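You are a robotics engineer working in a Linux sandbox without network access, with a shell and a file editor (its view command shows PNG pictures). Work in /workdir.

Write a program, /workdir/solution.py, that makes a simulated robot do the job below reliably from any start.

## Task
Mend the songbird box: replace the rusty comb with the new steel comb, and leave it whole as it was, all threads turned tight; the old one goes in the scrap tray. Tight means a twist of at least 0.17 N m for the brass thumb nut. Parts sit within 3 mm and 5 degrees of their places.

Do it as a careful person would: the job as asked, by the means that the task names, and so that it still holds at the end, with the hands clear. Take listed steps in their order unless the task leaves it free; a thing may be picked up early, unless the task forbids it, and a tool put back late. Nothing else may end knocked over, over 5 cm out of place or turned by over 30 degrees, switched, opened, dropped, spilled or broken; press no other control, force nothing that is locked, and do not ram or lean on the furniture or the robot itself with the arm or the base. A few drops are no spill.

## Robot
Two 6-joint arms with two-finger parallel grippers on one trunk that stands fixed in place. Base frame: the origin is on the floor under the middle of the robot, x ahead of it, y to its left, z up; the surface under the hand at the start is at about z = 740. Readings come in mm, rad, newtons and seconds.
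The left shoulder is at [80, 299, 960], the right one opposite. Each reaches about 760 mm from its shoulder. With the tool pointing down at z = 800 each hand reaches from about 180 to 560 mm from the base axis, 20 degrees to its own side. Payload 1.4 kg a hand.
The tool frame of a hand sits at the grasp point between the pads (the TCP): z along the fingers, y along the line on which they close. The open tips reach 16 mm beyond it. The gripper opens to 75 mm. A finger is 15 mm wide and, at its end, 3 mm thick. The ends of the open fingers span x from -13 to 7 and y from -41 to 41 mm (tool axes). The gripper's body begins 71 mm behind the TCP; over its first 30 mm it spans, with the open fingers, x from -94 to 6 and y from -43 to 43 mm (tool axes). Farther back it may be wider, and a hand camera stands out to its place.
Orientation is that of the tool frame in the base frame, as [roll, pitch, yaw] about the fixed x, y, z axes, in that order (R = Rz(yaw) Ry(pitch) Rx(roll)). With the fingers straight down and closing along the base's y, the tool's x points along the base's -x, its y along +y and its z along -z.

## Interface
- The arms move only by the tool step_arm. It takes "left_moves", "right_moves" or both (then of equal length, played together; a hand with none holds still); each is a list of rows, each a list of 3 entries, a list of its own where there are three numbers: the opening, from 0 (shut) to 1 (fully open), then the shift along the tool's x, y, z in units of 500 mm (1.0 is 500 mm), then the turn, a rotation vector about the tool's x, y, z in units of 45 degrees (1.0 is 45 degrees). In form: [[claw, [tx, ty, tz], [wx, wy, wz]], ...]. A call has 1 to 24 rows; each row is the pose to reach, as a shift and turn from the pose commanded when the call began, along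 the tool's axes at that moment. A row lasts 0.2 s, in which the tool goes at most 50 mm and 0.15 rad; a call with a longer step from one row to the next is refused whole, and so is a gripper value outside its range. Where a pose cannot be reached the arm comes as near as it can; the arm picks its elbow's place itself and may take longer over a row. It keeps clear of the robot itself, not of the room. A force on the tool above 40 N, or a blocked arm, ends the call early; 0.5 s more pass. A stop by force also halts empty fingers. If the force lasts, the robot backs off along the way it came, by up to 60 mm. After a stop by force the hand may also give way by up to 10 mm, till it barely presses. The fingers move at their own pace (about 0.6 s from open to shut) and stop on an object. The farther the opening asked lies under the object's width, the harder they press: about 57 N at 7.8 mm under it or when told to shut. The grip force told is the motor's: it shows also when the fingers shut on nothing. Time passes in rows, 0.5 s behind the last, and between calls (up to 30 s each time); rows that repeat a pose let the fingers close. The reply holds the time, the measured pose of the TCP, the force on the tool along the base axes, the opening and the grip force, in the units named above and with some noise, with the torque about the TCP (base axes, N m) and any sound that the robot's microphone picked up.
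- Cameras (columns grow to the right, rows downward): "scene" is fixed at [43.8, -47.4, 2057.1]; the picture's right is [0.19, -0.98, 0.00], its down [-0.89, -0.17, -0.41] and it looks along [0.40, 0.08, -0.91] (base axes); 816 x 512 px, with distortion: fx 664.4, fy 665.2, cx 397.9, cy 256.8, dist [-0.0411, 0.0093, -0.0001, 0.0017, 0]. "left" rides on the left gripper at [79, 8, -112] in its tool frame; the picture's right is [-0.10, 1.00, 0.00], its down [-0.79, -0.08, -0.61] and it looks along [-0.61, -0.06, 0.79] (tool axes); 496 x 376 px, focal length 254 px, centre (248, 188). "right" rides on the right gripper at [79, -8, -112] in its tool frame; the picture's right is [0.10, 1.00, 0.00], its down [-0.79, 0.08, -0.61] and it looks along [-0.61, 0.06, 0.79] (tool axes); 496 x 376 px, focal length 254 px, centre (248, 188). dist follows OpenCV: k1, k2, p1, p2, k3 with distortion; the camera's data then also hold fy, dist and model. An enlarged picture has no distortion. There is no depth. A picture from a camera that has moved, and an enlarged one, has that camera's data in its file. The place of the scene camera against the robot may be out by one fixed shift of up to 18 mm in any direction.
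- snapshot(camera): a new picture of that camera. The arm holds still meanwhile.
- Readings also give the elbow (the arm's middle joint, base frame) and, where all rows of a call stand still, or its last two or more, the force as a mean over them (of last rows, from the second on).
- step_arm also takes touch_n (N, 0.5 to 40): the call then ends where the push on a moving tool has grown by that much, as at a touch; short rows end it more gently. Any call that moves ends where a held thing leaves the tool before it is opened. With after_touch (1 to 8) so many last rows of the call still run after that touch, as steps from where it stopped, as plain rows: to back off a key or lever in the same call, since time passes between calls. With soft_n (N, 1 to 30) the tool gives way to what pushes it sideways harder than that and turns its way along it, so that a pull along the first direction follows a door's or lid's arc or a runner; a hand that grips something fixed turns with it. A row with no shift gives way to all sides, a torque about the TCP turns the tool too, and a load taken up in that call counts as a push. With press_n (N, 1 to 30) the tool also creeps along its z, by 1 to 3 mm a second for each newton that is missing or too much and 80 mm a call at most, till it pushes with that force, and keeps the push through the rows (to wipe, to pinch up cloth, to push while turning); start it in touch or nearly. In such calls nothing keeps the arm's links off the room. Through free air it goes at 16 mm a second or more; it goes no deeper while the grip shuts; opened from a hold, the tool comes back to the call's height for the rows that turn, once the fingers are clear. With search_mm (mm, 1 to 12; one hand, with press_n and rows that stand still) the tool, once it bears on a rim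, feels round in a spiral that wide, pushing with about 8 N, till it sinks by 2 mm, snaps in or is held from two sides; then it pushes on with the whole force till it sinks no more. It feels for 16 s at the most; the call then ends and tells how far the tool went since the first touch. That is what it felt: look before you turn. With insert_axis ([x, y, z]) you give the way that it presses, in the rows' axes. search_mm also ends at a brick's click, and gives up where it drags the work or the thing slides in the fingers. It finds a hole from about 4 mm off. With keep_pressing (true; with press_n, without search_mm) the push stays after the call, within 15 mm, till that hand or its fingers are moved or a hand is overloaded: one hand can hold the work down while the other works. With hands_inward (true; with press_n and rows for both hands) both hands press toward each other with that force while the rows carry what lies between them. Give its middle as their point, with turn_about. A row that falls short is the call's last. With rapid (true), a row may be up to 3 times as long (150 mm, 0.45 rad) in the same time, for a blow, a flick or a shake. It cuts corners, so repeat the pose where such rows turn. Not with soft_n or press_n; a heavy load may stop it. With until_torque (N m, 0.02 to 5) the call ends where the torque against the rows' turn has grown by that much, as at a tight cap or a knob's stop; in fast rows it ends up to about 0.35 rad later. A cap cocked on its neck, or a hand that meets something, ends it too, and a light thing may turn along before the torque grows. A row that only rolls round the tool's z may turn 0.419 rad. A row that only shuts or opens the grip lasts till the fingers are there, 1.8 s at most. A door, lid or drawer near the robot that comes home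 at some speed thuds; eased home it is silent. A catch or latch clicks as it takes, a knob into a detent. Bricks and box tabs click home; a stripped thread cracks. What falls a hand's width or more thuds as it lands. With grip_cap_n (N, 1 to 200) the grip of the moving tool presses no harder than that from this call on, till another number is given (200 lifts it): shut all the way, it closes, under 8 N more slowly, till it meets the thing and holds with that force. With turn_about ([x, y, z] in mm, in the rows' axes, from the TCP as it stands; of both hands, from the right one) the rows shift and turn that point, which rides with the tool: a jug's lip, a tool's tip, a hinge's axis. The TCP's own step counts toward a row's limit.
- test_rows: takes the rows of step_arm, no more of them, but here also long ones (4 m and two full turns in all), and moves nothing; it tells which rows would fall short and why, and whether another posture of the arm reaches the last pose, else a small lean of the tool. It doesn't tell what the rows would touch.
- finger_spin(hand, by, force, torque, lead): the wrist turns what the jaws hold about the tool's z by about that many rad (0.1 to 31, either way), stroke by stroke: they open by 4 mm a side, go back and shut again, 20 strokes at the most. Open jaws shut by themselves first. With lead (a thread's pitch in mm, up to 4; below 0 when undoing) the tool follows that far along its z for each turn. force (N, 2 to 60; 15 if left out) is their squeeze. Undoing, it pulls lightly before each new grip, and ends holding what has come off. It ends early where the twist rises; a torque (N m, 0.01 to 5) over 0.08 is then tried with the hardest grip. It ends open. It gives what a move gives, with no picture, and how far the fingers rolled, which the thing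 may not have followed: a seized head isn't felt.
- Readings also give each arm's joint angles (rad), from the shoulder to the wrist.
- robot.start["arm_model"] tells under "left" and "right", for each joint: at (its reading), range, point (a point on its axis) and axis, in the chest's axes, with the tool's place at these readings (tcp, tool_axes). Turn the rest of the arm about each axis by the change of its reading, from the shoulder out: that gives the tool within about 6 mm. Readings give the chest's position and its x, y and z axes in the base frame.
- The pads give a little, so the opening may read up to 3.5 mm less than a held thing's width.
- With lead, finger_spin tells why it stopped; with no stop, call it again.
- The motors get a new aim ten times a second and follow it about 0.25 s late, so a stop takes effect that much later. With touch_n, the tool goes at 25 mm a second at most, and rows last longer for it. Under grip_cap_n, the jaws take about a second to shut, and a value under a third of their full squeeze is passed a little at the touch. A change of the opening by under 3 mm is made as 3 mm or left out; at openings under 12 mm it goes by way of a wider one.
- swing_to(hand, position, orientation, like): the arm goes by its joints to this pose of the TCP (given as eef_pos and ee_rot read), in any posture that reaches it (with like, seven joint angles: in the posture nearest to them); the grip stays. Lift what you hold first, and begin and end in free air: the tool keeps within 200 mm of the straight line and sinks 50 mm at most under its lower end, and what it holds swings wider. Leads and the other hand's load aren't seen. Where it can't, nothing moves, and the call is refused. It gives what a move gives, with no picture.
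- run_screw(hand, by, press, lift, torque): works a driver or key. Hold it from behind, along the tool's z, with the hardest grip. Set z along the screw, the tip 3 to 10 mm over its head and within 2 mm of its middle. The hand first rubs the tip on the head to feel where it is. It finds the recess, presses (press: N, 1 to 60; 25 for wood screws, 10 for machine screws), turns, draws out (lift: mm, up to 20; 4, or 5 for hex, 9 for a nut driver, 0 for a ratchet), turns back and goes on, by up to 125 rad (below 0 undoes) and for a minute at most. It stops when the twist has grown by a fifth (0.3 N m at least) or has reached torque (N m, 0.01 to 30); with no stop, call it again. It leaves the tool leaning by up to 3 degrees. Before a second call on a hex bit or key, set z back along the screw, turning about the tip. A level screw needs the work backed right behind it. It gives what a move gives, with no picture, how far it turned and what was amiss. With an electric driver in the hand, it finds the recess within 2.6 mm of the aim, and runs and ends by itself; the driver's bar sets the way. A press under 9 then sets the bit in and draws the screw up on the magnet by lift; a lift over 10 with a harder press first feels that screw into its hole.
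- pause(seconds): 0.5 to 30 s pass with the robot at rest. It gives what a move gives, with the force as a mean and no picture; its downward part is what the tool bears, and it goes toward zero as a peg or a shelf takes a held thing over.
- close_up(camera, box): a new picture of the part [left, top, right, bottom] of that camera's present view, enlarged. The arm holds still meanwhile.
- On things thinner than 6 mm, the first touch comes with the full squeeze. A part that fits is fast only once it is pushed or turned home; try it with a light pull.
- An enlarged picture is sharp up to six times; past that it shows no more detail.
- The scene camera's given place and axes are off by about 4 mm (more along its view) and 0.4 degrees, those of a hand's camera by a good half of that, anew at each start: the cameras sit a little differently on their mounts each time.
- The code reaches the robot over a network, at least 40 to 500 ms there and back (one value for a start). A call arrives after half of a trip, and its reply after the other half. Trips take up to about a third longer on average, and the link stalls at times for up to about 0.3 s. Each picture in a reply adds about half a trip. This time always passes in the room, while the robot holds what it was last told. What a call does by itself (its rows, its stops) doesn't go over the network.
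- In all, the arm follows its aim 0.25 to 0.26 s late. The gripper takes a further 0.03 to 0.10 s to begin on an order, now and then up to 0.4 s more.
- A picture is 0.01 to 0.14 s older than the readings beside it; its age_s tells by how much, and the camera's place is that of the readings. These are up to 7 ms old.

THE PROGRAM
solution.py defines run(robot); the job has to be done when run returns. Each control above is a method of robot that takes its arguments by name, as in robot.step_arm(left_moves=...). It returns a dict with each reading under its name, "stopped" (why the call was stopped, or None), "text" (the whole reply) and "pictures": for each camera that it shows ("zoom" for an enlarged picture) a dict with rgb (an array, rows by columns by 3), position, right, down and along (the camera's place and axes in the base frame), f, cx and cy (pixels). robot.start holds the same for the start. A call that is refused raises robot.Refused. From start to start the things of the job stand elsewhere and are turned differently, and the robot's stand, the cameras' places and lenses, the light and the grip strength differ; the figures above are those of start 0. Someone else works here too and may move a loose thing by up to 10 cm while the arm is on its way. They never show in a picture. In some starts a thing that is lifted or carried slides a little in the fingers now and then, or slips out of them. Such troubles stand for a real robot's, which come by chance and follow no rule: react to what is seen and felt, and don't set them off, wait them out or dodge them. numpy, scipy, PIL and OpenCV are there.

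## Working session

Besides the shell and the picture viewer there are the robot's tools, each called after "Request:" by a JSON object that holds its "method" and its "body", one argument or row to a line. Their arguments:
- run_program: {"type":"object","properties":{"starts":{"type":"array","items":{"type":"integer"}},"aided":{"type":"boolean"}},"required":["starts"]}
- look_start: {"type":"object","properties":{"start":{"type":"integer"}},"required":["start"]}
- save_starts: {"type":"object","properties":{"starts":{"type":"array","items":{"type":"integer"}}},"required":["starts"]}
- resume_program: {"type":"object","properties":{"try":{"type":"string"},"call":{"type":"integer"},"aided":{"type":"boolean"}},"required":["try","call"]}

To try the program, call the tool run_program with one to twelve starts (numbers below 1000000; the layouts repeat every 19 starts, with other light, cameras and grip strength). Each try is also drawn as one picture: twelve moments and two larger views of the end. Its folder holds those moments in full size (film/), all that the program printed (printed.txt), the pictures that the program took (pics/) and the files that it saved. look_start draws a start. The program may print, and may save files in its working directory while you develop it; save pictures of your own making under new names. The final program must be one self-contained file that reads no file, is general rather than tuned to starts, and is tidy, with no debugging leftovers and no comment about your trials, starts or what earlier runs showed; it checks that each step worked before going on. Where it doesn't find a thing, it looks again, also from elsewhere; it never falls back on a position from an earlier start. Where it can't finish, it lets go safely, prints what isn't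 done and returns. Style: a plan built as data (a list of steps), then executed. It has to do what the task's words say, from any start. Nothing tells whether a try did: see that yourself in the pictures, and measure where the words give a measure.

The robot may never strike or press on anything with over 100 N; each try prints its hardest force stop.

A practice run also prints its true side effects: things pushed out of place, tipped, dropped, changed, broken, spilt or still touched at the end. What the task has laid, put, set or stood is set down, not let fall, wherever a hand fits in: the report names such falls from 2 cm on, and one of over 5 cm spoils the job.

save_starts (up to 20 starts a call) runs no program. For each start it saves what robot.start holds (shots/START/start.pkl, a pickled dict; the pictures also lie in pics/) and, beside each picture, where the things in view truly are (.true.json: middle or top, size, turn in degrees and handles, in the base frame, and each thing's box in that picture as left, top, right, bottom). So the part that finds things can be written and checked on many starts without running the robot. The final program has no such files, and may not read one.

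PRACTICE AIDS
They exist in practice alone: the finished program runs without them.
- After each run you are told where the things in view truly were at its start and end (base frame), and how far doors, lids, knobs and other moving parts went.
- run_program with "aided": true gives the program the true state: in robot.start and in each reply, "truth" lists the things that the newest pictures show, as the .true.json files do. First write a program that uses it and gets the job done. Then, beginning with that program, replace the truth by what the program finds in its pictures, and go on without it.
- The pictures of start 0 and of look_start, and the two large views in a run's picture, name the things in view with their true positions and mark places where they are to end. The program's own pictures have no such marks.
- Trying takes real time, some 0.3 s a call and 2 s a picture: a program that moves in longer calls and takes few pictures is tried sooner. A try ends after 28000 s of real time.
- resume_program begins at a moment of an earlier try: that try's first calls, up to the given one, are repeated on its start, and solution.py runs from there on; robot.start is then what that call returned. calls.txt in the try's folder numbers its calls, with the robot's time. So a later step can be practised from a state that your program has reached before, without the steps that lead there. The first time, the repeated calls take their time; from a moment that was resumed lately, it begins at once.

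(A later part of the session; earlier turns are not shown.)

```bash
cd /workdir && cat src/e_bench.py src/f_look.py
```

```text
# ---------------------------------------------------------------- moving among the things

NEAR_EDGE = 200.0
REACH = 690.0
STAND = Thing([Block((-200, -420, TABLE - 50), (160, 420, TABLE + 125))], 360)


def box_points(low, high, step=16):
    grid = np.meshgrid(*[np.linspace(a, b, int((b - a) / step) + 2) for a, b in zip(low, high)])
    return np.stack(grid, axis=-1).reshape(-1, 3)


def hand_points(width):
    """Points that fill the hand: fingers, body and camera."""
    fingers = [a + share * (b - a) for body in gripper_bodies(width)[:4] for a in body for b in body for share in (0, 0.4)]
    return np.vstack([np.unique(np.round(fingers), axis=0), box_points((-94, -45, -190), (6, 45, -71), 24),
                      box_points((6, -20, -150), (105, 36, -92), 20)])


def facing(hand):
    """The heading of a hand, as tool takes it."""
    return np.arctan2(-hand[0, 1], hand[1, 1]) / DEG


class Bench:
    """What is where, and how the left hand gets about between it all.

    Each thing is seated on the box, lying by itself, held or lost.
    """

    def __init__(self, robot):
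        self.robot, self.arm = robot, Arm(robot, "left")
        self.calibration, self.places = self.arm.calibration, self.arm.calibration.places
        self.shoulder = self.arm.kinematics.points[0, :2]
        self.seated = {name: part.seat for name, part in PARTS.items() if name != "steel comb"}
        self.lying, self.lost = set(), {}
        self.held, self.hold = None, None
        self.shunned, self.outlines = [], {}

    def where(self, name):
        return self.places["box"] @ self.seated[name] if name in self.seated else self.places[name]

    def known(self):
        return self.lying | set(self.seated if "box" in self.lying else ())

    def lose(self, name, point):
        self.lying.discard(name)
        self.seated.pop(name, None)
        self.lost[name] = point

    def bearing(self, point):
        return np.arctan2(*(point[:2] - self.shoulder)[::-1]) / DEG

    def gap(self, points, ignore=()):
        """The least distance from the points to the things and to the robot's own stand."""
        return min([STAND.gap(pose(), points)]
                   + [THINGS[name].gap(self.where(name), points) for name in self.known() - set(ignore)])

    def cloud(self, hands, width):
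        """Points that fill the hand at each of these poses."""
        if round(width) not in self.outlines:
            self.outlines[round(width)] = hand_points(width)
        return np.vstack([apply(hand, self.outlines[round(width)]) for hand in hands])

    def clearance(self, hands):
        """The least gap between the hand, with what it holds, at these poses and the table or the things on it."""
        points = self.cloud(hands, self.arm.opening)
        if self.held:
            load = box_points(PARTS[self.held].low, PARTS[self.held].high)
            points = np.vstack([points, *[apply(hand @ self.hold, load) for hand in hands]])
        return min(self.gap(points), points[:, 2].min() - TABLE)

    def travel(self, goal):
        """Goes to a pose in free air, over whatever stands between; a long way leads over any loose part."""
        arm, kinematics = self.arm, self.arm.kinematics
        ends, least = [arm.T, goal], 150.0 if self.lost else 0.0
        if np.linalg.norm(ends[0][:2, 3] - goal[:2, 3]) > 80:
            hang = PARTS[self.held].grip if self.held else 0.0
            least = max(least, hang + 30 + max([PARTS[name].high[2] for name in self.lying & set(PARTS)], default=0))
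        for height in np.arange(max(min(T[2, 3] for T in ends), TABLE + least), TABLE + 340, 15):
            first, last = (kinematics.inverse(arm.as_read(raised(T, max(0, height - T[2, 3]))))[0] for T in ends)
            joints = np.linspace(first, last, int(np.abs((last - first) * [2, 2, 2, 1, 1, 1]).max() / 0.12) + 2)
            path = [kinematics.forward(q)[0] for q in joints]
            if self.clearance([T @ self.calibration.error(q) for T, q in zip(path, joints)]) > 22:
                break
        arm.glide(path + [arm.as_read(goal)], pace=40)
        self.check()

    def check(self):
        """Raises where the last move lost what the hand held or was stopped."""
        arm, name = self.arm, self.held
        if name and arm.stopped:
            arm.send([arm.aim] * 3)
            arm.stopped = arm.stopped or "a move was cut short"
        if name and abs(arm.width - PARTS[name].width) > 4:
            self.held = None
            self.lose(name, (arm.T @ self.hold)[:3, 3])
            raise Trouble(f"the {name} slipped out of the fingers")
        if arm.stopped:
            raise Trouble(f"the arm was stopped: {arm.stopped}")


# ---------------------------------------------------------------- seeing and finding

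OUTLOOKS = [(560, 220, 480), (580, 440, 380), (560, -10, 400), (560, 240, 340), (380, 440, 380), (380, 220, 380),
            (380, 0, 380), (420, 600, 380)]
SHIFTED = spread((9, 9, 0), (0, 0, 6))
SURE, LIKELY = 0.52, 0.45  # merits of a fit


class Lookout(Bench):
    def shape(self, name, without=None):
        """A thing's shape; the box's includes those of its parts that show."""
        if name != "box":
            return THINGS[name].shape
        outside = [n for n in self.seated if n in ("cover", "dome") or n == "bird" and "dome" not in self.seated]
        names, shape = (outside, BASE + POST) if "cover" in self.seated else (self.seated, BASE + POST + WORKS)
        return shape + [piece for n in names if n != without for piece in placed(PARTS[n].shape, self.seated[n])]

    def pictures(self, name, focus=None, radius=55):
        """Views of a thing: a close-up of a small one; of a large one the whole picture and a close-up of focus."""
        arm, thing = self.arm, THINGS[name]
        T, cov, _ = self.calibration.expect(name, arm.q, arm.reading)
        if thing.radius < 60:
            return [arm.close_up(apply(T, thing.middle), thing.radius + 6 + 2 * np.sqrt(cov[0, 0] + cov[1, 1]))]
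        return [arm.view()] + ([] if focus is None else [arm.close_up(apply(T, focus), radius)])

    def sight(self, name, views, without=None, least=0.36):
        """Lays a thing's shape onto the views and, if it fits, corrects its place and the hand's."""
        arm = self.arm
        T, cov, H = self.calibration.expect(name, arm.q, arm.reading)
        others = [(PARTS[self.held].shape, self.hold)] if self.held else []
        if without:
            others.append((PARTS[without].shape, T @ self.seated[without]))
        fit = Fit(views, self.shape(name, without), T, cov, others)
        if fit.share < 0.56:
            shifted = Fit(views, fit.shape, T, cov + SHIFTED, others)
            if shifted.share > max(0.5, fit.share + 0.1) and shifted.count > 0.6 * fit.count:
                self.calibration.loosen(name, SHIFTED)
                fit = shifted
        fit.good = fit.share > least and fit.count > 40
        if fit.good:
            self.calibration.learn(fit, H)
        return fit

    def expect_at_place(self, name, views):
        if not self.sight(name, views).good:
            self.lose(name, self.places[name][:3, 3])
            raise Trouble(f"the {name} is not where it was")

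    def look_at(self, name):
        """Looks at a thing where it is, on the box or off it."""
        if name in self.seated:
            self.expect_at_place("box", self.pictures("box", apply(self.seated[name], (0, 0, PARTS[name].grip))))
        else:
            self.expect_at_place(name, self.pictures(name))

    def inspect(self, views=None):
        """Measures how the held part sits in the fingers, which it may have slid in."""
        arm, part = self.arm, PARTS[self.held]
        views = views or [arm.view() if part.radius > 60 else arm.close_up(apply(self.hold, part.middle), part.radius + 8)]
        carry = adjoint(inv(self.hold) @ pose((0, 0, 10)))
        roll = spread(0, (0, 0, 4 if self.held == "bird" else 0))
        fit, slid, far = (Fit(views, part.shape, self.hold, carry @ cov @ carry.T + roll) for cov in (
            spread((0.8, 0.5, 0.8), 0.35), spread((3, 1, 3), (1.5, 5, 1.5)), spread((6, 1, 6), (2, 15, 2))))
        for other in (slid, far):
            if other.score > fit.score + 0.1 * other.count:
                fit = other
        if fit.share > 0.36:
            self.hold = fit.T
        return fit

    def learn_camera(self):
        """Finds where the hand's camera sits from the outline of the fingers."""
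        arm = self.arm
        arm.set_opening(45)
        views = [arm.view(bare=True), arm.view([160, 120, 336, 253], bare=True)]
        fit = Fit(views[:1], finger_outline(arm.width), np.eye(4), spread(2.5, 0.2))
        fit = Fit(views, finger_outline(arm.width), fit.T, spread(1.5, 0.2))
        if fit.share < 0.45:
            raise Trouble("the hand's camera does not show the fingers")
        arm.mount = inv(fit.T) @ arm.mount
        return fit

    def view_from(self, target, distance, turn=0.0, pitch=20.0):
        """Goes where the camera shows the target clear of the fingers, as nearly as asked as the arm can."""
        options = [(abs(p - pitch) + abs(d - distance) / 5 + abs(t - turn) / 2, p, d, t) for p in range(0, 46, 5)
                   for d in distance * np.array([0.8, 1, 1.2, 1.5]) for t in {turn, turn / 2, 0}]
        for _, p, d, t in sorted(options):
            axes = tool((0, 0, 0), self.bearing(target) + t, p)[:3, :3]
            hand = pose(target - axes @ (d * np.array([-0.36, -0.06, 0.93]) + [79, 8, -112]), axes)
            if hand[0, 3] < 600 and hand[2, 3] > TABLE + (130 if self.lost else 0) and self.arm.room(hand) > 0.05 \
                    and self.clearance([hand]) > 30:
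                self.travel(hand)
                return True
        return False

    def scan(self, name, view, centre, tiles, count):
        """The likeliest distinct poses of a thing that lies on the table round centre, by the edges in the view."""
        thing, shape, back = THINGS[name], self.shape(name), inv(self.arm.T)
        radius = np.linalg.norm(np.maximum(thing.high, -thing.low)[:2])
        rows, tile = [], 130
        if tiles == 1:
            view = view.reduced(max(1, int(radius / 28 * view.f / np.linalg.norm(apply(back, centre) - view.mount[:3, 3]))))
        for index in np.ndindex(tiles, tiles):
            middle = np.r_[centre[:2] + (np.array(index) - (tiles - 1) / 2) * tile, TABLE + 6 * (name == "steel comb")]
            scale = np.linalg.norm(apply(back, middle) - view.mount[:3, 3]) / view.f
            slack = max(radius / 16, 1.3 * scale)
            steps = np.arange(-tile / 2, tile / 2, 1.4 * slack)
            spots = middle + np.stack(np.meshgrid(steps, steps, [0]), axis=-1).reshape(-1, 3)
            spots = spots[view.shows(view.pixels(apply(back, spots))) & (spots[:, 0] > NEAR_EDGE - 30)
                          & (np.linalg.norm(spots[:, :2] - self.shoulder, axis=1) < REACH)]
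            turns = int(thing.symmetry * DEG * radius / (2 * slack)) + 1 if len(spots) else 0
            for yaw in np.linspace(-thing.symmetry / 2, thing.symmetry / 2, turns, endpoint=False):
                T = level(*spots.mean(axis=0), yaw)
                marks = Marks(view, shape, back @ T, (), 2 * slack / scale, whole=True)
                value = marks.likeness(back @ T, apply(inv(T), spots), round(2 * slack / scale) / 2)
                rows.append((value.max(), level(*spots[value.argmax()], yaw)))
        found = []
        for _, T in sorted(rows, key=lambda row: -row[0]):
            if len(found) < count and all(
                    np.linalg.norm(T[:3, 3] - other[:3, 3]) > (40 if tiles > 1 else radius / 4)
                    or tiles == 1 and abs(wrap(heading(T) - heading(other), thing.symmetry or 1)) > 25 for other in found):
                found.append(T)
        return found

    def masked_view(self):
        """A picture in which the things whose places are known are blanked out."""
        back = inv(self.arm.T)
        hidden = [apply(back @ self.where(name), box_points(low, high, 999))
                  for name in self.known() for low, high in THINGS[name].bulk]
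        if self.held:
            hidden.append(apply(self.hold, box_points(PARTS[self.held].low, PARTS[self.held].high, 999)))
        view = self.arm.view()
        view.blank([corners for corners in hidden if apply(inv(view.mount), corners)[:, 2].min() > 30])
        return view

    def suppose(self, name, T, flat):
        """Notes a thing as about at T, flat on the table or else in any way."""
        if flat:
            self.calibration.place(name, level(*T[:2, 3], TABLE, heading(T)), spread((12, 12, 0.3), (0.05, 0.05, 6)))
        else:
            self.calibration.place(name, T, spread((4, 4, 5), (7, 7, 6)))

    def plausible(self, name, T):
        """Whether a thing at T would be neither sunk into the table nor where another part is."""
        thing = THINGS[name]
        taken = [apply(self.where(other), PARTS[other].middle) for other in self.known() & set(PARTS) if name in PARTS]
        return apply(T, thing.middle)[2] > TABLE + thing.middle[2] - 8 \
            and all(np.linalg.norm(apply(T, thing.middle) - point) > 14 for point in taken)

    def identify(self, name, guess):
        """The best fit of a thing about the guess, in a close-up. It lies flat unless it clearly doesn't."""
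        arm, thing = self.arm, THINGS[name]
        view = arm.close_up(apply(inv(arm.T) @ guess, thing.middle), 1.2 * thing.radius + 25)
        ways = [False] if name == "steel comb" else [True, False] if name in PARTS else [True]
        best, guesses = Fit([], [], inv(arm.T) @ guess, spread(1, 1), search=False), self.scan(name, view, guess[:3, 3], 1, 4)
        for flat in ways:
            for T in guesses:
                self.suppose(name, T, flat)
                fit = Fit([view], self.shape(name), *self.calibration.expect(name, arm.q, arm.reading)[:2])
                fit.flat, fit.merit = flat, fit.merit - 0.07 * (flat != ways[0])
                log("    guess", flat, txt(T), "->", txt(arm.T @ fit.T), f"{fit.merit:.2f}", fit.count) #dev
                if fit.merit > best.merit and self.plausible(name, arm.T @ fit.T):
                    best = fit
                if best.merit > 0.6:
                    break
            if best.merit > LIKELY:
                break
        return best

    def second_look(self, name, T):
        """Goes nearer to what may be a lost thing, and to another side; gives the best fit there."""
        middle, last = apply(T, THINGS[name].middle), self.lost.pop(name)
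        self.suppose(name, T, flat=False)
        self.lying.add(name)
        try:
            self.view_from(middle, 190 + 1.1 * THINGS[name].radius, turn=25 if middle[1] < self.shoulder[1] else -25)
        finally:
            self.lose(name, last)
        return self.identify(name, T)

    def accept(self, name, fit):
        if fit.merit < LIKELY:
            return False
        self.suppose(name, self.arm.T @ fit.T, fit.flat)
        if self.sight(name, fit.views).good:
            lowest = apply(self.places[name], THINGS[name].corners)[:, 2].min()
            self.places[name] = raised(self.places[name], max(0.0, TABLE - lowest))
            self.lying.add(name)
            del self.lost[name]
        return name in self.lying

    def find(self, name, side=0):
        """Searches the table for a thing, first where it was last seen or else on the given side."""
        last, doubts = self.lost.setdefault(name, None), []
        if last is None:
            outlooks = sorted(OUTLOOKS, key=lambda outlook: (outlook[0] < 500, -side * outlook[1]))
        else:
            outlooks = [(*last[:2] + 45 * unit(last[:2] - self.shoulder), 400)] + sorted(OUTLOOKS, key=lambda outlook: np.linalg.norm(last[:2] - outlook[:2]))
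        if not self.held:
            self.arm.opening = 0
        for x, y, distance in outlooks:
            target, fits = np.array([x, y, TABLE]), []
            if self.view_from(target, distance, pitch=np.interp(x, (300, 560), (5, 25))):
                for guess in self.scan(name, self.masked_view(), target, 5, 6):
                    fits.append(self.identify(name, guess))
                    if fits[-1].merit > 0.55:
                        break
            best = max(fits, key=lambda fit: fit.merit, default=None)
            if best and best.merit > 0.36:
                fit = self.second_look(name, self.arm.T @ best.T)
                if fit.merit > SURE and self.accept(name, fit):
                    return
                doubts.append((fit.merit, len(doubts), self.arm.T @ fit.T))
        if not doubts or max(doubts)[0] < LIKELY or not self.accept(name, self.second_look(name, max(doubts)[2])):
            raise Trouble(f"the {name} is nowhere to be seen")

    def survey_box(self):
        """Looks at the box from several sides, which also shows how the hand is off its readings."""
        for turn, pitch in ((-40, 15), (10, 35), (55, 20)):
            self.view_from(apply(self.places["box"], (0, 0, 70)), 325, turn, pitch)
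            self.look_at("box")
```

```bash
cd /workdir && cat src/g_handle.py src/h_fit.py
```

```text
# ---------------------------------------------------------------- taking and setting down

class Handling(Lookout):
    def approach(self, name, grasp):
        """Brings the open fingers down round a part, looking at it on the way."""
        arm, part = self.arm, PARTS[name]
        above = part.high[2] - part.floor
        arm.opening = part.width + 13
        self.travel(raised(self.where(name) @ grasp, above + 35))
        self.look_at(name)
        for height, pace in ((above + 4, 15), (0, 8)):
            arm.go(raised(self.where(name) @ grasp, height), pace=pace)
            self.check()
            self.look_at(name)
        arm.settle(self.where(name) @ grasp, within=1.2, tries=3)

    def grip(self, name):
        arm, part = self.arm, PARTS[name]
        arm.set_opening(0, grip_cap_n=part.squeeze)
        if abs(arm.width - part.width) > 2.5:
            raise Trouble(f"the fingers missed the {name}")

    def carry(self, name, hand):
        """Notes that the part, gripped with the hand at that pose, is squared up by the pads and goes with them."""
        part, hold = PARTS[name], inv(hand) @ self.where(name)
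        pinch = apply(hold, (0, 0, part.grip))
        across = hold[:3, 1] if name.endswith(("comb", "bar")) else unit([0, 1, 0] - hold[1, 2] * hold[:3, 2])
        square = rot(np.cross(across, [0, np.sign(across[1]), 0]) / np.sinc(np.arccos(min(1, abs(across[1]))) / np.pi))
        self.held, self.hold = name, pose(pinch * [1, 0, 1], square) @ pose(-pinch) @ hold
        self.seated.pop(name, None)
        self.lying.discard(name)

    def lift(self, name, height):
        """Grips a part and lifts it straight up; the pull grows by steps till the part comes."""
        arm = self.arm
        self.grip(name)
        start = arm.T
        for pull in range(12, 110, 8):
            arm.go(raised(start, pull), pace=4, rest=2)
            if arm.T[2, 3] - start[2, 3] > 7 or arm.stopped:
                break
        else:
            arm.go(start, pace=8)
            raise Trouble(f"the {name} does not come off")
        self.carry(name, start)
        self.check()
        arm.go(raised(start, max(height, arm.T[2, 3] - start[2, 3])), pace=8)
        self.check()
        self.inspect()

    def take_off(self, name):
        part = PARTS[name]
        self.approach(name, part.grasp(part.yaw, part.pitch, along=part.along))
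        self.lift(name, part.free + 15)

    def usable(self, hand, width, ignore=(), room=0.1, gap=8):
        """Whether the hand can go straight down to this pose, within its reach and clear of the things around."""
        hands = [raised(hand, height) for height in (0, 45)]
        return self.gap(self.cloud(hands, width), ignore) > gap and all(self.arm.room(T) > room for T in hands)

    def choose_grasp(self, name, ignore=()):
        """The most natural way to take a part that lies on the table, or None."""
        part, place = PARTS[name], self.where(name)
        bearing = self.bearing(place[:3, 3])
        turns = range(0, 360, 15) if part.symmetry == 0 else (0, 180)
        keeps_turn = name in ("steel comb", "bird", "cover", "bar", "dome")
        options = [(3 * abs(bank) + 4 * abs(skew) + abs(pitch - part.pitch) + abs(along - part.along)
                    + (70 * (turn != 0) if keeps_turn else abs(wrap(heading(place) + turn - bearing)) / 5),
                    part.yaw + turn + skew, pitch, bank, along)
                   for turn in turns for pitch in {part.pitch, 0, 22, 30, 36, 42} for bank in (0, -8, 8, -16, 16)
                   for skew in ((0, -15, 15, -30, 30) if name in ("bird", "cover") else (0,))
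                   for along in ({part.along, -20, 0} if name.endswith(("comb", "bar")) else (0,))]
        for room, gap in ((0.12, 8), (0.02, 2)):
            for _, yaw, pitch, bank, along in sorted(options):
                grasp = part.grasp(yaw, pitch, bank, along)
                if abs(wrap(heading(place) + yaw - bearing)) < 140 \
                        and self.cloud([place @ grasp], part.width + 13)[:, 2].min() > TABLE - 1 \
                        and self.usable(place @ grasp, part.width + 13, [name, *ignore], room, gap):
                    return grasp
        return None

    def pick_up(self, name):
        """Takes a part from the table; another one that is in the hand's way is first put elsewhere."""
        grasp = self.choose_grasp(name)
        if grasp is None:
            for other in sorted(self.lying & set(PARTS) - {name, "rusty comb"}):
                if self.choose_grasp(name, [other]) is not None and self.choose_grasp(other) is not None:
                    self.shunned.append(self.where(other)[:3, 3])
                    self.pick_up(other)
                    self.set_down(self.parking())
                    return self.pick_up(name)
            self.lose(name, self.where(name)[:3, 3])
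            raise Trouble(f"the {name} lies out of reach")
        self.approach(name, grasp)
        self.lift(name, 25)

    def lower(self, goal, lag=5.0, most=25.0):
        """Lowers the held part to the goal and on till something bears it; tells by how much it ends above it."""
        arm, hand = self.arm, goal @ inv(self.hold)
        for depth in np.arange(lag + 2, most + 1, 5):
            arm.go(raised(hand, -depth), pace=4, rest=2)
            self.check()
            if arm.T[2, 3] - hand[2, 3] + depth > lag:
                break
        return arm.T[2, 3] - hand[2, 3]

    def let_go(self):
        """Eases off the push, opens and rises clear; gives the pose where the part was left."""
        arm, part = self.arm, PARTS[self.held]
        arm.glide([raised(arm.reading, -1)], pace=5)
        left = arm.T @ self.hold
        arm.set_opening(part.width + 11)
        self.held = None
        arm.go(raised(arm.T, part.high[2] - part.floor + 12), pace=8)
        return left

    def set_down(self, spot):
        """Stands the held part at a spot on a level surface, and sees that it stands there."""
        name = self.held
        self.travel(raised(spot, 25) @ inv(self.hold))
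        self.inspect()
        self.arm.go(raised(spot, 8) @ inv(self.hold), pace=8, rest=0)
        if self.lower(spot) > 9:
            self.shunned.append(spot[:3, 3])
            raise Trouble(f"something is in the way of the {name}")
        left = self.let_go()
        self.lying.add(name)
        flat = spot[2, 3] == TABLE
        self.calibration.place(name, level(*left[:2, 3], TABLE if flat else TABLE + TRAY_FLOOR, heading(left)),
                               spread((4, 4, 0.2), (0.1, 0.1, 3)) if flat else spread((4, 4, 1), (1, 1, 3)))
        self.look_at(name)

    def lanes(self):
        """Points that the hand will sweep where it has to work low: at the comb's seat, the tray and the new comb."""
        old, new = PARTS["rusty comb"], PARTS["steel comb"]
        grasp = old.grasp(0, old.pitch, along=old.along)
        hands = [self.places["box"] @ old.seat @ grasp]
        if "rusty comb" in self.seated:
            hands += [self.tray_spot(inv(grasp)) @ grasp @ pose((0, side, 0)) for side in (-12, 12)]
        if "steel comb" in self.lying:
            place = self.places["steel comb"]
            hands += [place @ new.grasp(turn, 40) for turn in (0, 180)
                      if abs(wrap(heading(place) + turn - self.bearing(place[:3, 3]))) < 110]
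        return self.cloud(hands, 30)

    def parking(self, grasp=None):
        """A free spot for the held part, near the box and out of the hand's way; it also allows the given grasp."""
        part, lanes = PARTS[self.held], self.lanes()
        body, holds = box_points(part.low, part.high, 25), [inv(self.hold)] + ([] if grasp is None else [grasp])
        options = []
        for x, y, turn in itertools.product(range(270, 471, 25), range(-60, 571, 30), range(-90, 91, 30)):
            spot = level(x, y, TABLE, self.bearing(np.array([x, y])) + turn - facing(holds[0]))
            turns = [abs(wrap(facing(spot @ hand) - self.bearing(spot[:3, 3]))) for hand in holds]
            if max(turns) < 100 and all(np.linalg.norm(spot[:3, 3] - point) > 40 + part.radius for point in self.shunned):
                far = np.linalg.norm(spot[:2, 3] - self.places["box"][:2, 3]) + max(0, 340 - x)
                options.append((far + sum(turns), len(options), spot))
        for margin in (45, 25, 10):
            for _, _, spot in sorted(options):
                points = apply(spot, body)
                if points[:, 0].min() > NEAR_EDGE and self.gap(points) > margin and part.gap(spot, lanes) > margin * 0.6 \
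                        and all(self.usable(spot @ hand, part.width + 13, room=0.15, gap=margin * 0.6) for hand in holds):
                    return spot
        raise Trouble(f"there is no room to put the {self.held} down")

    def tray_spot(self, hold):
        """The old comb's pose in the tray, its far end raised only if the hand can't reach otherwise."""
        part, middle = PARTS["rusty comb"], self.places["tray"][:3, 3]
        back = level(0, 0, 0, -facing(inv(hold))) @ pose((0, -part.middle[1], 0))
        heel = pose((part.low[0], 0, 0))
        for tilt, short, turn in itertools.product(range(0, 33, 4), (0, 10), (0, -15, 15, -30, 30)):
            spot = level(*middle[:2], TABLE + TRAY_FLOOR, self.bearing(middle) + turn) @ pose((-short, 0, 0)) \
                @ heel @ pose(axes=rot([0, -tilt * DEG, 0])) @ inv(heel) @ back
            if self.usable(spot @ inv(hold), part.width + 11, ["tray"], room=0.01):
                return spot
        raise Trouble("the tray is out of reach")


# ---------------------------------------------------------------- fitting parts on the box

class Fitting(Handling):
    def height_over(self, seat):
        return (inv(self.places["box"] @ seat) @ self.arm.T @ self.hold)[2, 3]

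    def hand_over(self, seat, height):
        return raised(self.places["box"] @ seat, height) @ inv(self.hold)

    def seat_for_held(self, yaw=None):
        """The held part's seat; a round part's is turned so that the hand faces along yaw."""
        part = PARTS[self.held]
        turn = (part.yaw if yaw is None else yaw) - facing(inv(self.hold))
        return part.seat @ level(0, 0, 0, 0 if part.symmetry else turn)

    def held_handily(self):
        """Whether the held part can go on the box as it is gripped."""
        part, seat = PARTS[self.held], self.seat_for_held()
        hand = seat @ inv(self.hold)
        bank, pitch = np.arcsin(abs(hand[2, 1])) / DEG, np.arcsin(-hand[2, 0]) / DEG
        return abs(wrap(facing(hand) - part.yaw)) < 20 and bank < 10 and abs(pitch - part.pitch) < 12 \
            and all(self.arm.room(self.hand_over(seat, height)) > 0.05 for height in (0, part.free + 16))

    def line_up(self, seat):
        """Measures the box and the held part in the same pictures; the cover hides the box."""
        part = PARTS[self.held]
        if self.held == "cover":
            self.inspect()
            return
        views = self.pictures("box", apply(seat, (0, 0, part.entry)), min(part.radius + 12, 60))
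        self.inspect(views)
        self.expect_at_place("box", views)

    def peer_round(self, seat):
        """Measures the box from both sides of the held cover."""
        for side in (-1, 1):
            self.travel(self.hand_over(pose((-70, 175 * side, 0)) @ seat, PARTS["cover"].free))
            self.expect_at_place("box", [self.arm.view()])

    def feel_down(self, seat, depth):
        """Lowers the held part till it is within depth of its seat, circling ever wider where it catches."""
        arm, part, radii = self.arm, PARTS[self.held], [1.5, 2.5, 3.5, 5]
        height, caught = self.height_over(seat), False
        while height > depth:
            goal = arm.as_read(self.hand_over(seat, min(height, part.entry) - (7 if height > part.entry - 4 else 10)))
            if not caught:
                arm.glide([goal], pace=2.5, rest=2)
            elif radii:
                radius = radii.pop(0)
                arm.send([pose(radius * np.array([np.cos(a), np.sin(a), 0])) @ goal @ level(0, 0, 0, 0.4 * radius * np.sin(2 * a))
                          for a in np.arange(11) * 0.75] + [goal] * 2)
            else:
                return False
            self.check()
            height, caught = self.height_over(seat), self.height_over(seat) > height - 1.5
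            log(f"    height {height:.1f}") #dev
        return True

    def thread_on(self, seat, depth):
        """Brings the held part onto what takes it, till it is within depth of its seat."""
        arm, part = self.arm, PARTS[self.held]
        if self.held == "cover":
            self.peer_round(seat)
        self.travel(self.hand_over(seat, part.free + 16))
        self.line_up(seat)
        for attempt in range(3):
            arm.go(self.hand_over(seat, part.entry + 5), pace=8)
            self.check()
            self.line_up(seat)
            arm.settle(self.hand_over(seat, part.entry + 3), within=0.7, tries=4)
            if self.feel_down(seat, depth):
                return
        raise Trouble(f"the {self.held} does not go on")

    def snap_home(self, seat):
        """Pushes the held part ever harder till it is heard to take."""
        arm = self.arm
        for push in range(8, 125, 6):
            arm.go(self.hand_over(seat, -push), pace=3, rest=2)
            if re.search("snap|click", arm.text):
                return
            self.check()
            if arm.force[2] > 33:
                break
        arm.go(self.hand_over(seat, 0), pace=6)
        raise Trouble(f"the {self.held} does not click home")

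    def gauge(self, name, cov):
        """Measures a part on the box; gives its pose beside its seat, or None if it doesn't show there."""
        part, seat = PARTS[name], self.seated[name]
        views = self.pictures("box", apply(seat, part.middle), np.clip(part.radius + 12, 45, 60))
        box = self.sight("box", views, without=name)
        fit = Fit(views, part.shape, box.T @ seat, cov, [(self.shape("box", name), box.T)])
        log(f"    gauge {name} share {fit.share:.2f} n {fit.count}", as_nudge(inv(box.T @ seat) @ fit.T) / SIX) #dev
        return inv(box.T @ seat) @ fit.T if box.good and fit.share > 0.36 and fit.count > 40 else None

    def check_seat(self, name):
        """Sees that a part sits in its place, from a second side if it doesn't seem to."""
        part, seat = PARTS[name], self.seated[name]
        for turn in (None, -20, 35):
            if turn:
                self.view_from(apply(self.where(name), part.middle), 170 + 1.2 * part.radius, turn, 25)
            off = self.gauge(name, spread((1.2, 1.2, 2), (1, 1, 3)))
            if off is not None and np.linalg.norm(off[:3, 3]) < 2.5 and lean(off) < 2.5 \
                    and (abs(heading(off)) < 3.5 or not part.symmetry):
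                return
        if off is None:
            self.lose(name, self.where(name)[:3, 3])
        else:
            self.seated[name] = seat @ off
        raise Trouble(f"the {name} does not sit in its place")

    # ------------------------------------------------------------ the nuts

    def nut_pose(self, name, yaw, rise=0.0):
        part = PARTS[name]
        return raised(self.places["box"] @ self.seated.get(name, part.seat) @ part.grasp(yaw, part.pitch), rise)

    def nut_height(self, name):
        return self.seated[name][2, 3] - PARTS[name].seat[2, 3]

    def swing(self, name):
        """The widest range of headings through which the hand can turn a nut."""
        yaws = [yaw for yaw in range(-100, 91, 5) if self.arm.room(self.nut_pose(name, yaw)) > 0.13]
        if len(yaws) < 12:
            raise Trouble(f"the {name} is out of reach")
        return yaws[0], yaws[-1]

    def arc(self, name, start, end, step, rise=0.0):
        """The rows that turn the hand about a nut's axis; the last is repeated."""
        shares = [*np.linspace(0, 1, int(abs(end - start) / step) + 2)[1:], 1]
        return [self.arm.as_read(self.nut_pose(name, start + share * (end - start), rise * share)) for share in shares]

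    def gauge_nut(self, name):
        """Measures how high a nut stands on its stud."""
        off = self.gauge(name, spread((0.2, 0.2, 1.2), 0.1))
        if off is None:
            self.lose(name, self.where(name)[:3, 3])
            raise Trouble(f"the {name} is not on its stud")
        self.seated[name] = raised(self.seated[name], off[2, 3])
        log(f"    nut height {self.nut_height(name):.2f}") #dev

    def reach_round(self, name, start):
        """Sets the open fingers round a nut, facing along start."""
        part = PARTS[name]
        self.approach(name, part.grasp(0, part.pitch))
        for here, there in ((0, -start), (-start, start)) if start < 0 else ((0, start),):
            self.arm.send(self.arc(name, here, np.clip(there, *self.swing(name)), 20), rapid=True)
            self.gauge_nut(name)

    def swing_back(self, name, here, start):
        """Lets go of a nut and turns the hand back for the next stroke."""
        rows = [self.arm.as_read(self.nut_pose(name, here))] * 2 + self.arc(name, here, start, 24)
        self.arm.send(rows, [0] + [PARTS[name].width + 11] * (len(rows) - 1), rapid=True)
        self.check()

    def unscrew(self, name):
        """Turns a nut off stroke by stroke; near the thread's end, a light pull after each tells whether it is free."""
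        arm, (start, end) = self.arm, self.swing(name)
        rise = THREAD_PITCH * (end - start) / 360
        self.reach_round(name, start)
        for count in range(int(9 / rise)):
            turn = [arm.aim] + self.arc(name, start, end, 18, rise)
            arm.send(turn, [0] * len(turn), rapid=True, grip_cap_n=200)
            self.check()
            if abs(arm.width - PARTS[name].width) > 2.5:
                raise Trouble(f"the fingers missed the {name}")
            self.seated[name] = raised(self.seated[name], rise)
            loose = self.nut_height(name) > 4.3
            if loose:
                low = arm.T
                arm.go(raised(low, 13), pace=6, rest=2)
                if arm.T[2, 3] - low[2, 3] > 7:
                    self.carry(name, low)
                    arm.go(raised(low, 25), pace=8)
                    self.check()
                    self.inspect()
                    return
            self.swing_back(name, end, start)
            if loose or count % 3 == 0:
                self.gauge_nut(name)
        raise Trouble(f"the {name} does not come off")

    def start_nut(self):
        """Sets the held nut on its stud and gives it a first turn."""
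        arm, name, part = self.arm, self.held, PARTS[self.held]
        end, start = self.swing(name)
        seat = self.seat_for_held(start)
        self.thread_on(seat, 7.5)
        self.lower(self.places["box"] @ raised(seat, 4.5))
        turn = [arm.as_read(self.hand_over(seat @ level(0, 0, 0, a), 0)) for a in np.linspace(0, end - start, 20)]
        arm.send(turn + turn[-1:], rapid=True, until_torque=0.25)
        height, here = self.height_over(seat), facing(inv(self.places["box"]) @ arm.T)
        self.held, self.seated[name] = None, raised(part.seat, np.clip(height, 4, 5))
        self.swing_back(name, here, start)

    def wind(self, name, start, end):
        """One stroke down the thread, which ends early where the nut resists; gives the heading that it got to."""
        arm = self.arm
        self.grip(name)
        arm.send(self.arc(name, start, end, 10, THREAD_PITCH * (end - start) / 360), rapid=True, until_torque=0.2)
        yaw = facing(inv(self.places["box"]) @ arm.T)
        self.seated[name] = raised(self.seated[name], THREAD_PITCH * (yaw - start) / 360)
        return yaw

    def tighten(self, name, yaw, end, drag):
        """Twists a nut up step by step; gives the heading that it got to and the twist beyond the wrist's drag."""
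        twist = 0.0
        while yaw > end + 4 and twist < TIGHT:
            yaw -= 6
            self.arm.glide([self.arm.as_read(self.nut_pose(name, yaw))], rest=3)
            self.check()
            twist = max(twist, self.arm.torque[2] - drag)
        return yaw, twist

    def run_down(self, name):
        """Turns a nut that is on its stud down till it is tight, or as tight as the pads can make it."""
        arm, (end, start), drags, stalls = self.arm, self.swing(name), [0.05], 0
        for count in range(int(8 * 360 / THREAD_PITCH / (start - end))):
            if count % 3 == 0 or stalls:
                self.gauge_nut(name)
            yaw, twist = self.wind(name, start, end), 0.0
            if "torque" not in (arm.stopped or ""):
                drags.append(arm.torque[2])
            else:
                stalls += 1
                if self.nut_height(name) < DOWN:
                    yaw, twist = self.tighten(name, yaw, end, max(0.05, np.median(drags)))
            done = twist >= (TIGHT if stalls < 3 else TIGHT_ENOUGH)
            self.swing_back(name, yaw, yaw if done else start)
            if done:
                self.gauge_nut(name)
                if self.nut_height(name) < DOWN:
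                    arm.go(raised(arm.T, 30), pace=8)
                    return
            if done or stalls > 4:
                break
        self.cocked.add(name)
        raise Trouble(f"the {name} does not run down its thread")
```

```bash
cd /workdir && cat src/y_plan.py src/z_dev.py sub.py summ.py
```

```text
# ---------------------------------------------------------------- the job

class Job(Fitting):
    """The steps of the job. Each can be begun again from wherever a trouble left it."""

    def __init__(self, robot):
        super().__init__(robot)
        self.cocked = set()

    def get_ready(self):
        Arm(self.robot, "right").go(tool((280, -330, 1000)))
        self.arm.go(tool((300, 400, 1000)), tool((300, 420, 900), 50))
        self.learn_camera()
        self.arm.go(tool((300, 400, 1000)))

    def locate(self, name, side):
        if name not in self.lying:
            self.find(name, side)
        if name == "box":
            self.survey_box()

    def fetch(self, name):
        if name in self.lying:
            self.pick_up(name)
        elif name in self.seated:
            (self.unscrew if name.endswith("nut") else self.take_off)(name)

    def put_aside(self, name):
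        self.fetch(name)
        self.set_down(self.parking())

    def scrap(self, name):
        self.fetch(name)
        self.view_from(self.places["tray"][:3, 3], 270, turn=25, pitch=28)
        self.look_at("tray")
        spot = self.tray_spot(self.hold)
        self.travel(raised(spot, 45) @ inv(self.hold))
        self.look_at("tray")
        self.set_down(self.tray_spot(self.hold))
        if np.any(np.abs(apply(inv(self.places["tray"]) @ self.where(name), PARTS[name].middle)[:2]) > (35, 25)):
            raise Trouble(f"the {name} is not in the tray")

    def fetch_to_fit(self, name):
        """Takes a part, and takes it anew from the table if the first grip doesn't suit the box."""
        part = PARTS[name]
        self.fetch(name)
        if not self.held_handily():
            self.set_down(self.parking(part.grasp(part.yaw, part.pitch)))
            self.pick_up(name)

    def put_on(self, name):
        self.fetch_to_fit(name)
        seat = self.seat_for_held()
        if name == "bird":
            self.thread_on(seat, 6)
            self.snap_home(seat)
        else:
            self.thread_on(seat, 2.8)
            self.lower(self.places["box"] @ seat)
        self.let_go()
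        self.seated[name] = seat
        self.check_seat(name)

    def screw_on(self, name):
        if name in self.seated and name not in self.cocked:
            self.reach_round(name, self.swing(name)[1])
        else:
            self.fetch_to_fit(name)
            self.cocked.discard(name)
            self.start_nut()
        self.run_down(name)

    def withdraw(self):
        self.travel(tool((300, 400, 1000)))

    def get_clear(self):
        """Brings the hand straight up out of whatever it was at, with what it holds or else open."""
        arm = self.arm
        if not self.held:
            arm.glide([arm.reading], pace=6)
            arm.set_opening(min(FULL_OPENING, max(arm.width, 17) + 11))
        rise = 15 + (PARTS[self.held].free if self.held else 45)
        if arm.T[2, 3] < TABLE + 260:
            arm.go(raised(arm.T, rise), pace=8)

    def recover(self, afresh):
        """Gets clear and finds what is lost; to begin afresh, it also puts down what it holds."""
        self.get_clear()
        for name in sorted(self.lost, key=list(THINGS).index):
            self.find(name)
        if afresh and self.held:
            self.set_down(self.parking())

    def stand_down(self):
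        """Puts down what the hand holds and takes the hand away."""
        for action in (self.get_clear, lambda: self.held and self.set_down(self.parking()), self.withdraw):
            with contextlib.suppress(Trouble, self.robot.Refused):
                action()


PLAN = [
    ("get the arms and the hand's camera ready", Job.get_ready),
    *[(f"find the {name}", Job.locate, name, side) for name, side in (("box", 0), ("steel comb", 1), ("tray", -1))],
    *[(f"take the {name} off", Job.put_aside, name) for name in ("dome", "bird", "cover", "near nut", "far nut", "bar")],
    ("put the rusty comb in the scrap tray", Job.scrap, "rusty comb"),
    *[(f"put the {name} on", Job.put_on, name) for name in ("steel comb", "bar")],
    *[(f"turn the {name} on tight", Job.screw_on, name) for name in ("far nut", "near nut")],
    *[(f"put the {name} on", Job.put_on, name) for name in ("cover", "bird", "dome")],
    ("take the hand clear", Job.withdraw),
]
ATTEMPTS = 6


def attempt(job, text, action, *arguments):
    """Does one step, again after a trouble; tells whether it was done."""
    for count in range(ATTEMPTS):
        try:
            if count:
                job.recover(afresh=count > 1)
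            action(job, *arguments)
            return True
        except (Trouble, job.robot.Refused) as trouble:
            print(f"{text}: {trouble}")
            log("!! TROUBLE", text, trouble) #dev
    return False


def run(robot):
    job = Job(robot)
    for index, step in enumerate(PLAN):
        if not attempt(job, *step):
            job.stand_down()
            print("Not done:", "; ".join(text for text, *_ in PLAN[index:]))
            return
    print("The box is mended and whole, and the rusty comb lies in the scrap tray.")


import pickle, os, sys, time, traceback
np.set_printoptions(precision=2,suppress=True,linewidth=170)
SIX=np.array([1,1,1,DEG,DEG,DEG])
def realtime():
    open('.t','w').write('x'); return os.stat('.t').st_mtime
class Rec:
    "dev only: logs every call"
    def __init__(s,robot,n=0):
        s.r=robot; s.start=robot.start; s.Refused=robot.Refused
        s.L=[('start',{},s.strip(s.start),None)]; s.n=n; s.f=open('dbg.txt','w'); s.np=0; s.t0=realtime(); s.fits=[]; s.truth={}
        s.note(s.start)
    def note(s,r):
        if r.get('truth'): s.last_truth=r['truth']
        for t in r.get('truth') or []: s.truth[t['name']]=t
    def strip(s,r):
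        d={k:v for k,v in r.items() if k!='pictures'}; d['pics']=r.get('pictures',{}); return d
    def __getattr__(s,name):
        def call(**kw):
            s.n+=1
            r=getattr(s.r,name)(**kw); s.note(r)
            s.L.append((name if name not in('snapshot','close_up') else 'snap',kw,s.strip(r),None))
            if 'left_eef_pos' in r:
                extra=[l for l in r['text'].split('\n') if not l.startswith(('left_','right_','chest','t:','left joints','right joints'))]
                o={k:v for k,v in kw.items() if not k.endswith('_moves') and k not in('rapid','grip_cap_n')}
                s.log(f"#{s.n} {len(kw.get('left_moves',kw.get('right_moves',[])))}r {o or ''} t={r['t']:.0f} p={r['left_eef_pos']} F={np.round(r.get('left_mean force',r['left_contact_force']),1).tolist()} Tz={r['left_ft_torque'][2]} w={r['left_gripper_width']} {' | '.join(extra)}")
            else: s.np+=1
            return r
        return call
    def log(s,*a): print(*a,file=s.f,flush=True)
    def save(s):
        pickle.dump(s.L,open('log.pkl','wb')); pickle.dump(freeze(s.fits),open('fits.pkl','wb'))
def freeze(o,memo=None):
    memo={} if memo is None else memo
    if isinstance(o,Rec): return ('@robot',)
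    if id(o) in memo: return memo[id(o)][0]
    if isinstance(o,dict):
        d={}; memo[id(o)]=(d,o); d.update({k:freeze(v,memo) for k,v in o.items() if k not in('reply','cache','tone')}); return d
    if isinstance(o,(list,tuple)): return type(o)(freeze(v,memo) for v in o)
    if globals().get(type(o).__name__) is type(o) and hasattr(o,'__dict__'):
        d={'@':type(o).__name__}; memo[id(o)]=(d,o); d['v']=freeze(o.__dict__,memo); return d
    return o
def thaw(o,robot=None,memo=None):
    memo={} if memo is None else memo
    if isinstance(o,tuple) and len(o)==1 and isinstance(o[0],str) and o[0]=='@robot': return robot
    if id(o) in memo: return memo[id(o)]
    if isinstance(o,dict) and '@' in o:
        x=object.__new__(globals()[o['@']]); memo[id(o)]=x; x.__dict__.update(thaw(o['v'],robot,memo)); return x
    if isinstance(o,dict):
        d={}; memo[id(o)]=d; d.update({k:thaw(v,robot,memo) for k,v in o.items()}); return d
    if isinstance(o,(list,tuple)): return type(o)(thaw(v,robot,memo) for v in o)
    return o
REC=[None]
def log(*a): REC[0].log(*a)
_view=Arm.view
def _v(self,*a,**k):
    v=_view(self,*a,**k); v.index=REC[0].np-1; return v
def _wrapfit(cls,name):
    f=getattr(cls,name)
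    def g(self,*a,**k):
        r=f(self,*a,**k); F=r
        if isinstance(F,Fit):
            what=a[0] if a and isinstance(a[0],str) else self.held
            log(f"  {name} {what} fit{len(REC[0].fits)} pic{[getattr(v,'index',-1) for v in F.views]} share={F.share:.2f} n={F.count} d={as_nudge(inv(F.guess)@F.T)/SIX}")
            REC[0].fits.append(dict(what=what,views=[(getattr(v,'index',-1),v.mount) for v in F.views],width=self.arm.width,shape=F.shape,others=F.others,guess=F.guess,prior=F.prior,T=F.T,hand=self.arm.T))
        else: log(f"  {name} {[x for x in a if isinstance(x,(str,int,float))]} -> {r}")
        return r
    setattr(cls,name,g)
def txt(T): return f'({T[0,3]:.0f},{T[1,3]:.0f},{T[2,3]:.0f},{heading(T):.0f}|{lean(T):.0f})'
def dev_run(robot,steps,resume=None,until=None):
    Arm.view=_v
    for n in ('sight','inspect','learn_camera','lower'): _wrapfit(Job,n)
    for n in ('parking','tray_spot'):
        def g(self,*a,f=getattr(Job,n),n=n):
            t=time.process_time(); r=f(self,*a); log(f"  {n} -> {txt(r)} hand {facing(r@inv(self.hold if n=='parking' else a[0])):.0f} {time.process_time()-t:.1f}s"); return r
        setattr(Job,n,g)
    first=0
    if resume:
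        ck=pickle.load(open(f'/workdir/runs/{resume[0]}/ck_{resume[1]}.pkl','rb'))
        rec=REC[0]=Rec(robot,ck['n']); job=thaw(ck['job'],rec); first=int(str(resume[1]).split('r')[0]); job.outlines={}
    else:
        rec=REC[0]=Rec(robot); job=Job(rec)
    now=[first]; rcv=Job.recover
    def ck(tag,text):
        job.outlines={}; pickle.dump(dict(n=rec.n,job=freeze(job)),open(f'ck_{tag}.pkl','wb'))
        log(f"== step {tag} at call {rec.n} real {realtime()-rec.t0:.0f}s cpu {time.process_time():.0f}s: {text}")
    def recover(self,afresh=False): ck(f'{now[0]}r{rec.n}','recover'); rcv(self,afresh)
    Job.recover=recover
    try:
        if resume and 'r' in str(resume[1]):
            try: job.recover()
            except Trouble as e: log('!! TROUBLE',e)
        for i,step in list(enumerate(steps))[first:until]:
            now[0]=i; ck(i,step[0])
            if not attempt(job,*step):
                job.stand_down(); print('NOT DONE',step[0]); break
        else: ck(i+1,'end'); print('done')
    except Exception:
        log(traceback.format_exc()); print(traceback.format_exc()[-600:])
    finally: rec.save()
def sub(p,*pairs):
    s=open(p).read()
    for a,b in pairs:
        assert s.count(a)==1,(p,a,s.count(a))
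        s=s.replace(a,b)
    open(p,'w').write(s)
def between(p,a,b,new):
    s=open(p).read(); i=s.index(a); j=s.index(b,i) if b else len(s); open(p,'w').write(s[:i]+new+s[j:])
"summ.py RUNNO : troubles and near misses of a batch"
import sys,glob,re
for d in sorted(glob.glob(f'runs/{sys.argv[1]}_start*')):
    L=open(d+'/dbg.txt').read().split('\n'); step=''; out=[]; tz=[]; hs=0
    for i,l in enumerate(L):
        if l.startswith('== step'): step=l.split()[2]; last=l
        if 'TROUBLE' in l or 'Traceback' in l or 'out of reach' in l or re.search('heard: (?!pop|snap)',l) or ('stopped' in l and 'torque grew' not in l):
            out.append(f'  [{step}] '+re.sub(r' F=.*? w=',' w=',l)[:190])
        m=re.match(r'  (sight|inspect) (.*) fit(\d+).*share=([\d.]+) n=(\d+) d=\[(.*)\]',l)
        if m:
            v=[float(x) for x in m[6].split()]
            if float(m[4])<0.48 or (m[1]=='inspect' and (max(map(abs,v[:3]))>2.5 or max(map(abs,v[3:]))>2.5)): out.append(f'  [{step}] {l.strip()[:130]}')
        if 'heard: snap' in l: tz.append('snap@'+re.search(r'F=\[.*, (.*?)\]',l)[1])
        if 'heard: pop' in l: tz.append('pop@'+re.search(r'F=\[.*, (.*?)\]',l)[1])
        if 'torque grew' in l:
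            t=[re.search(r'Tz=(\S+)',x)[1] for x in L[i+1:i+12] if x.startswith('#')]; w=[float(re.search(r' w=(\S+)',x)[1]) for x in L[i+1:i+12] if x.startswith('#')]
            k=next((j for j,x in enumerate(w) if x>28),len(w)); tz.append('T'+'/'.join(t[:k]))
    print(d[5:],last[8:45],*tz); print(*out[:int(sys.argv[2]) if len(sys.argv)>2 else 14],sep='\n') if out else None
```

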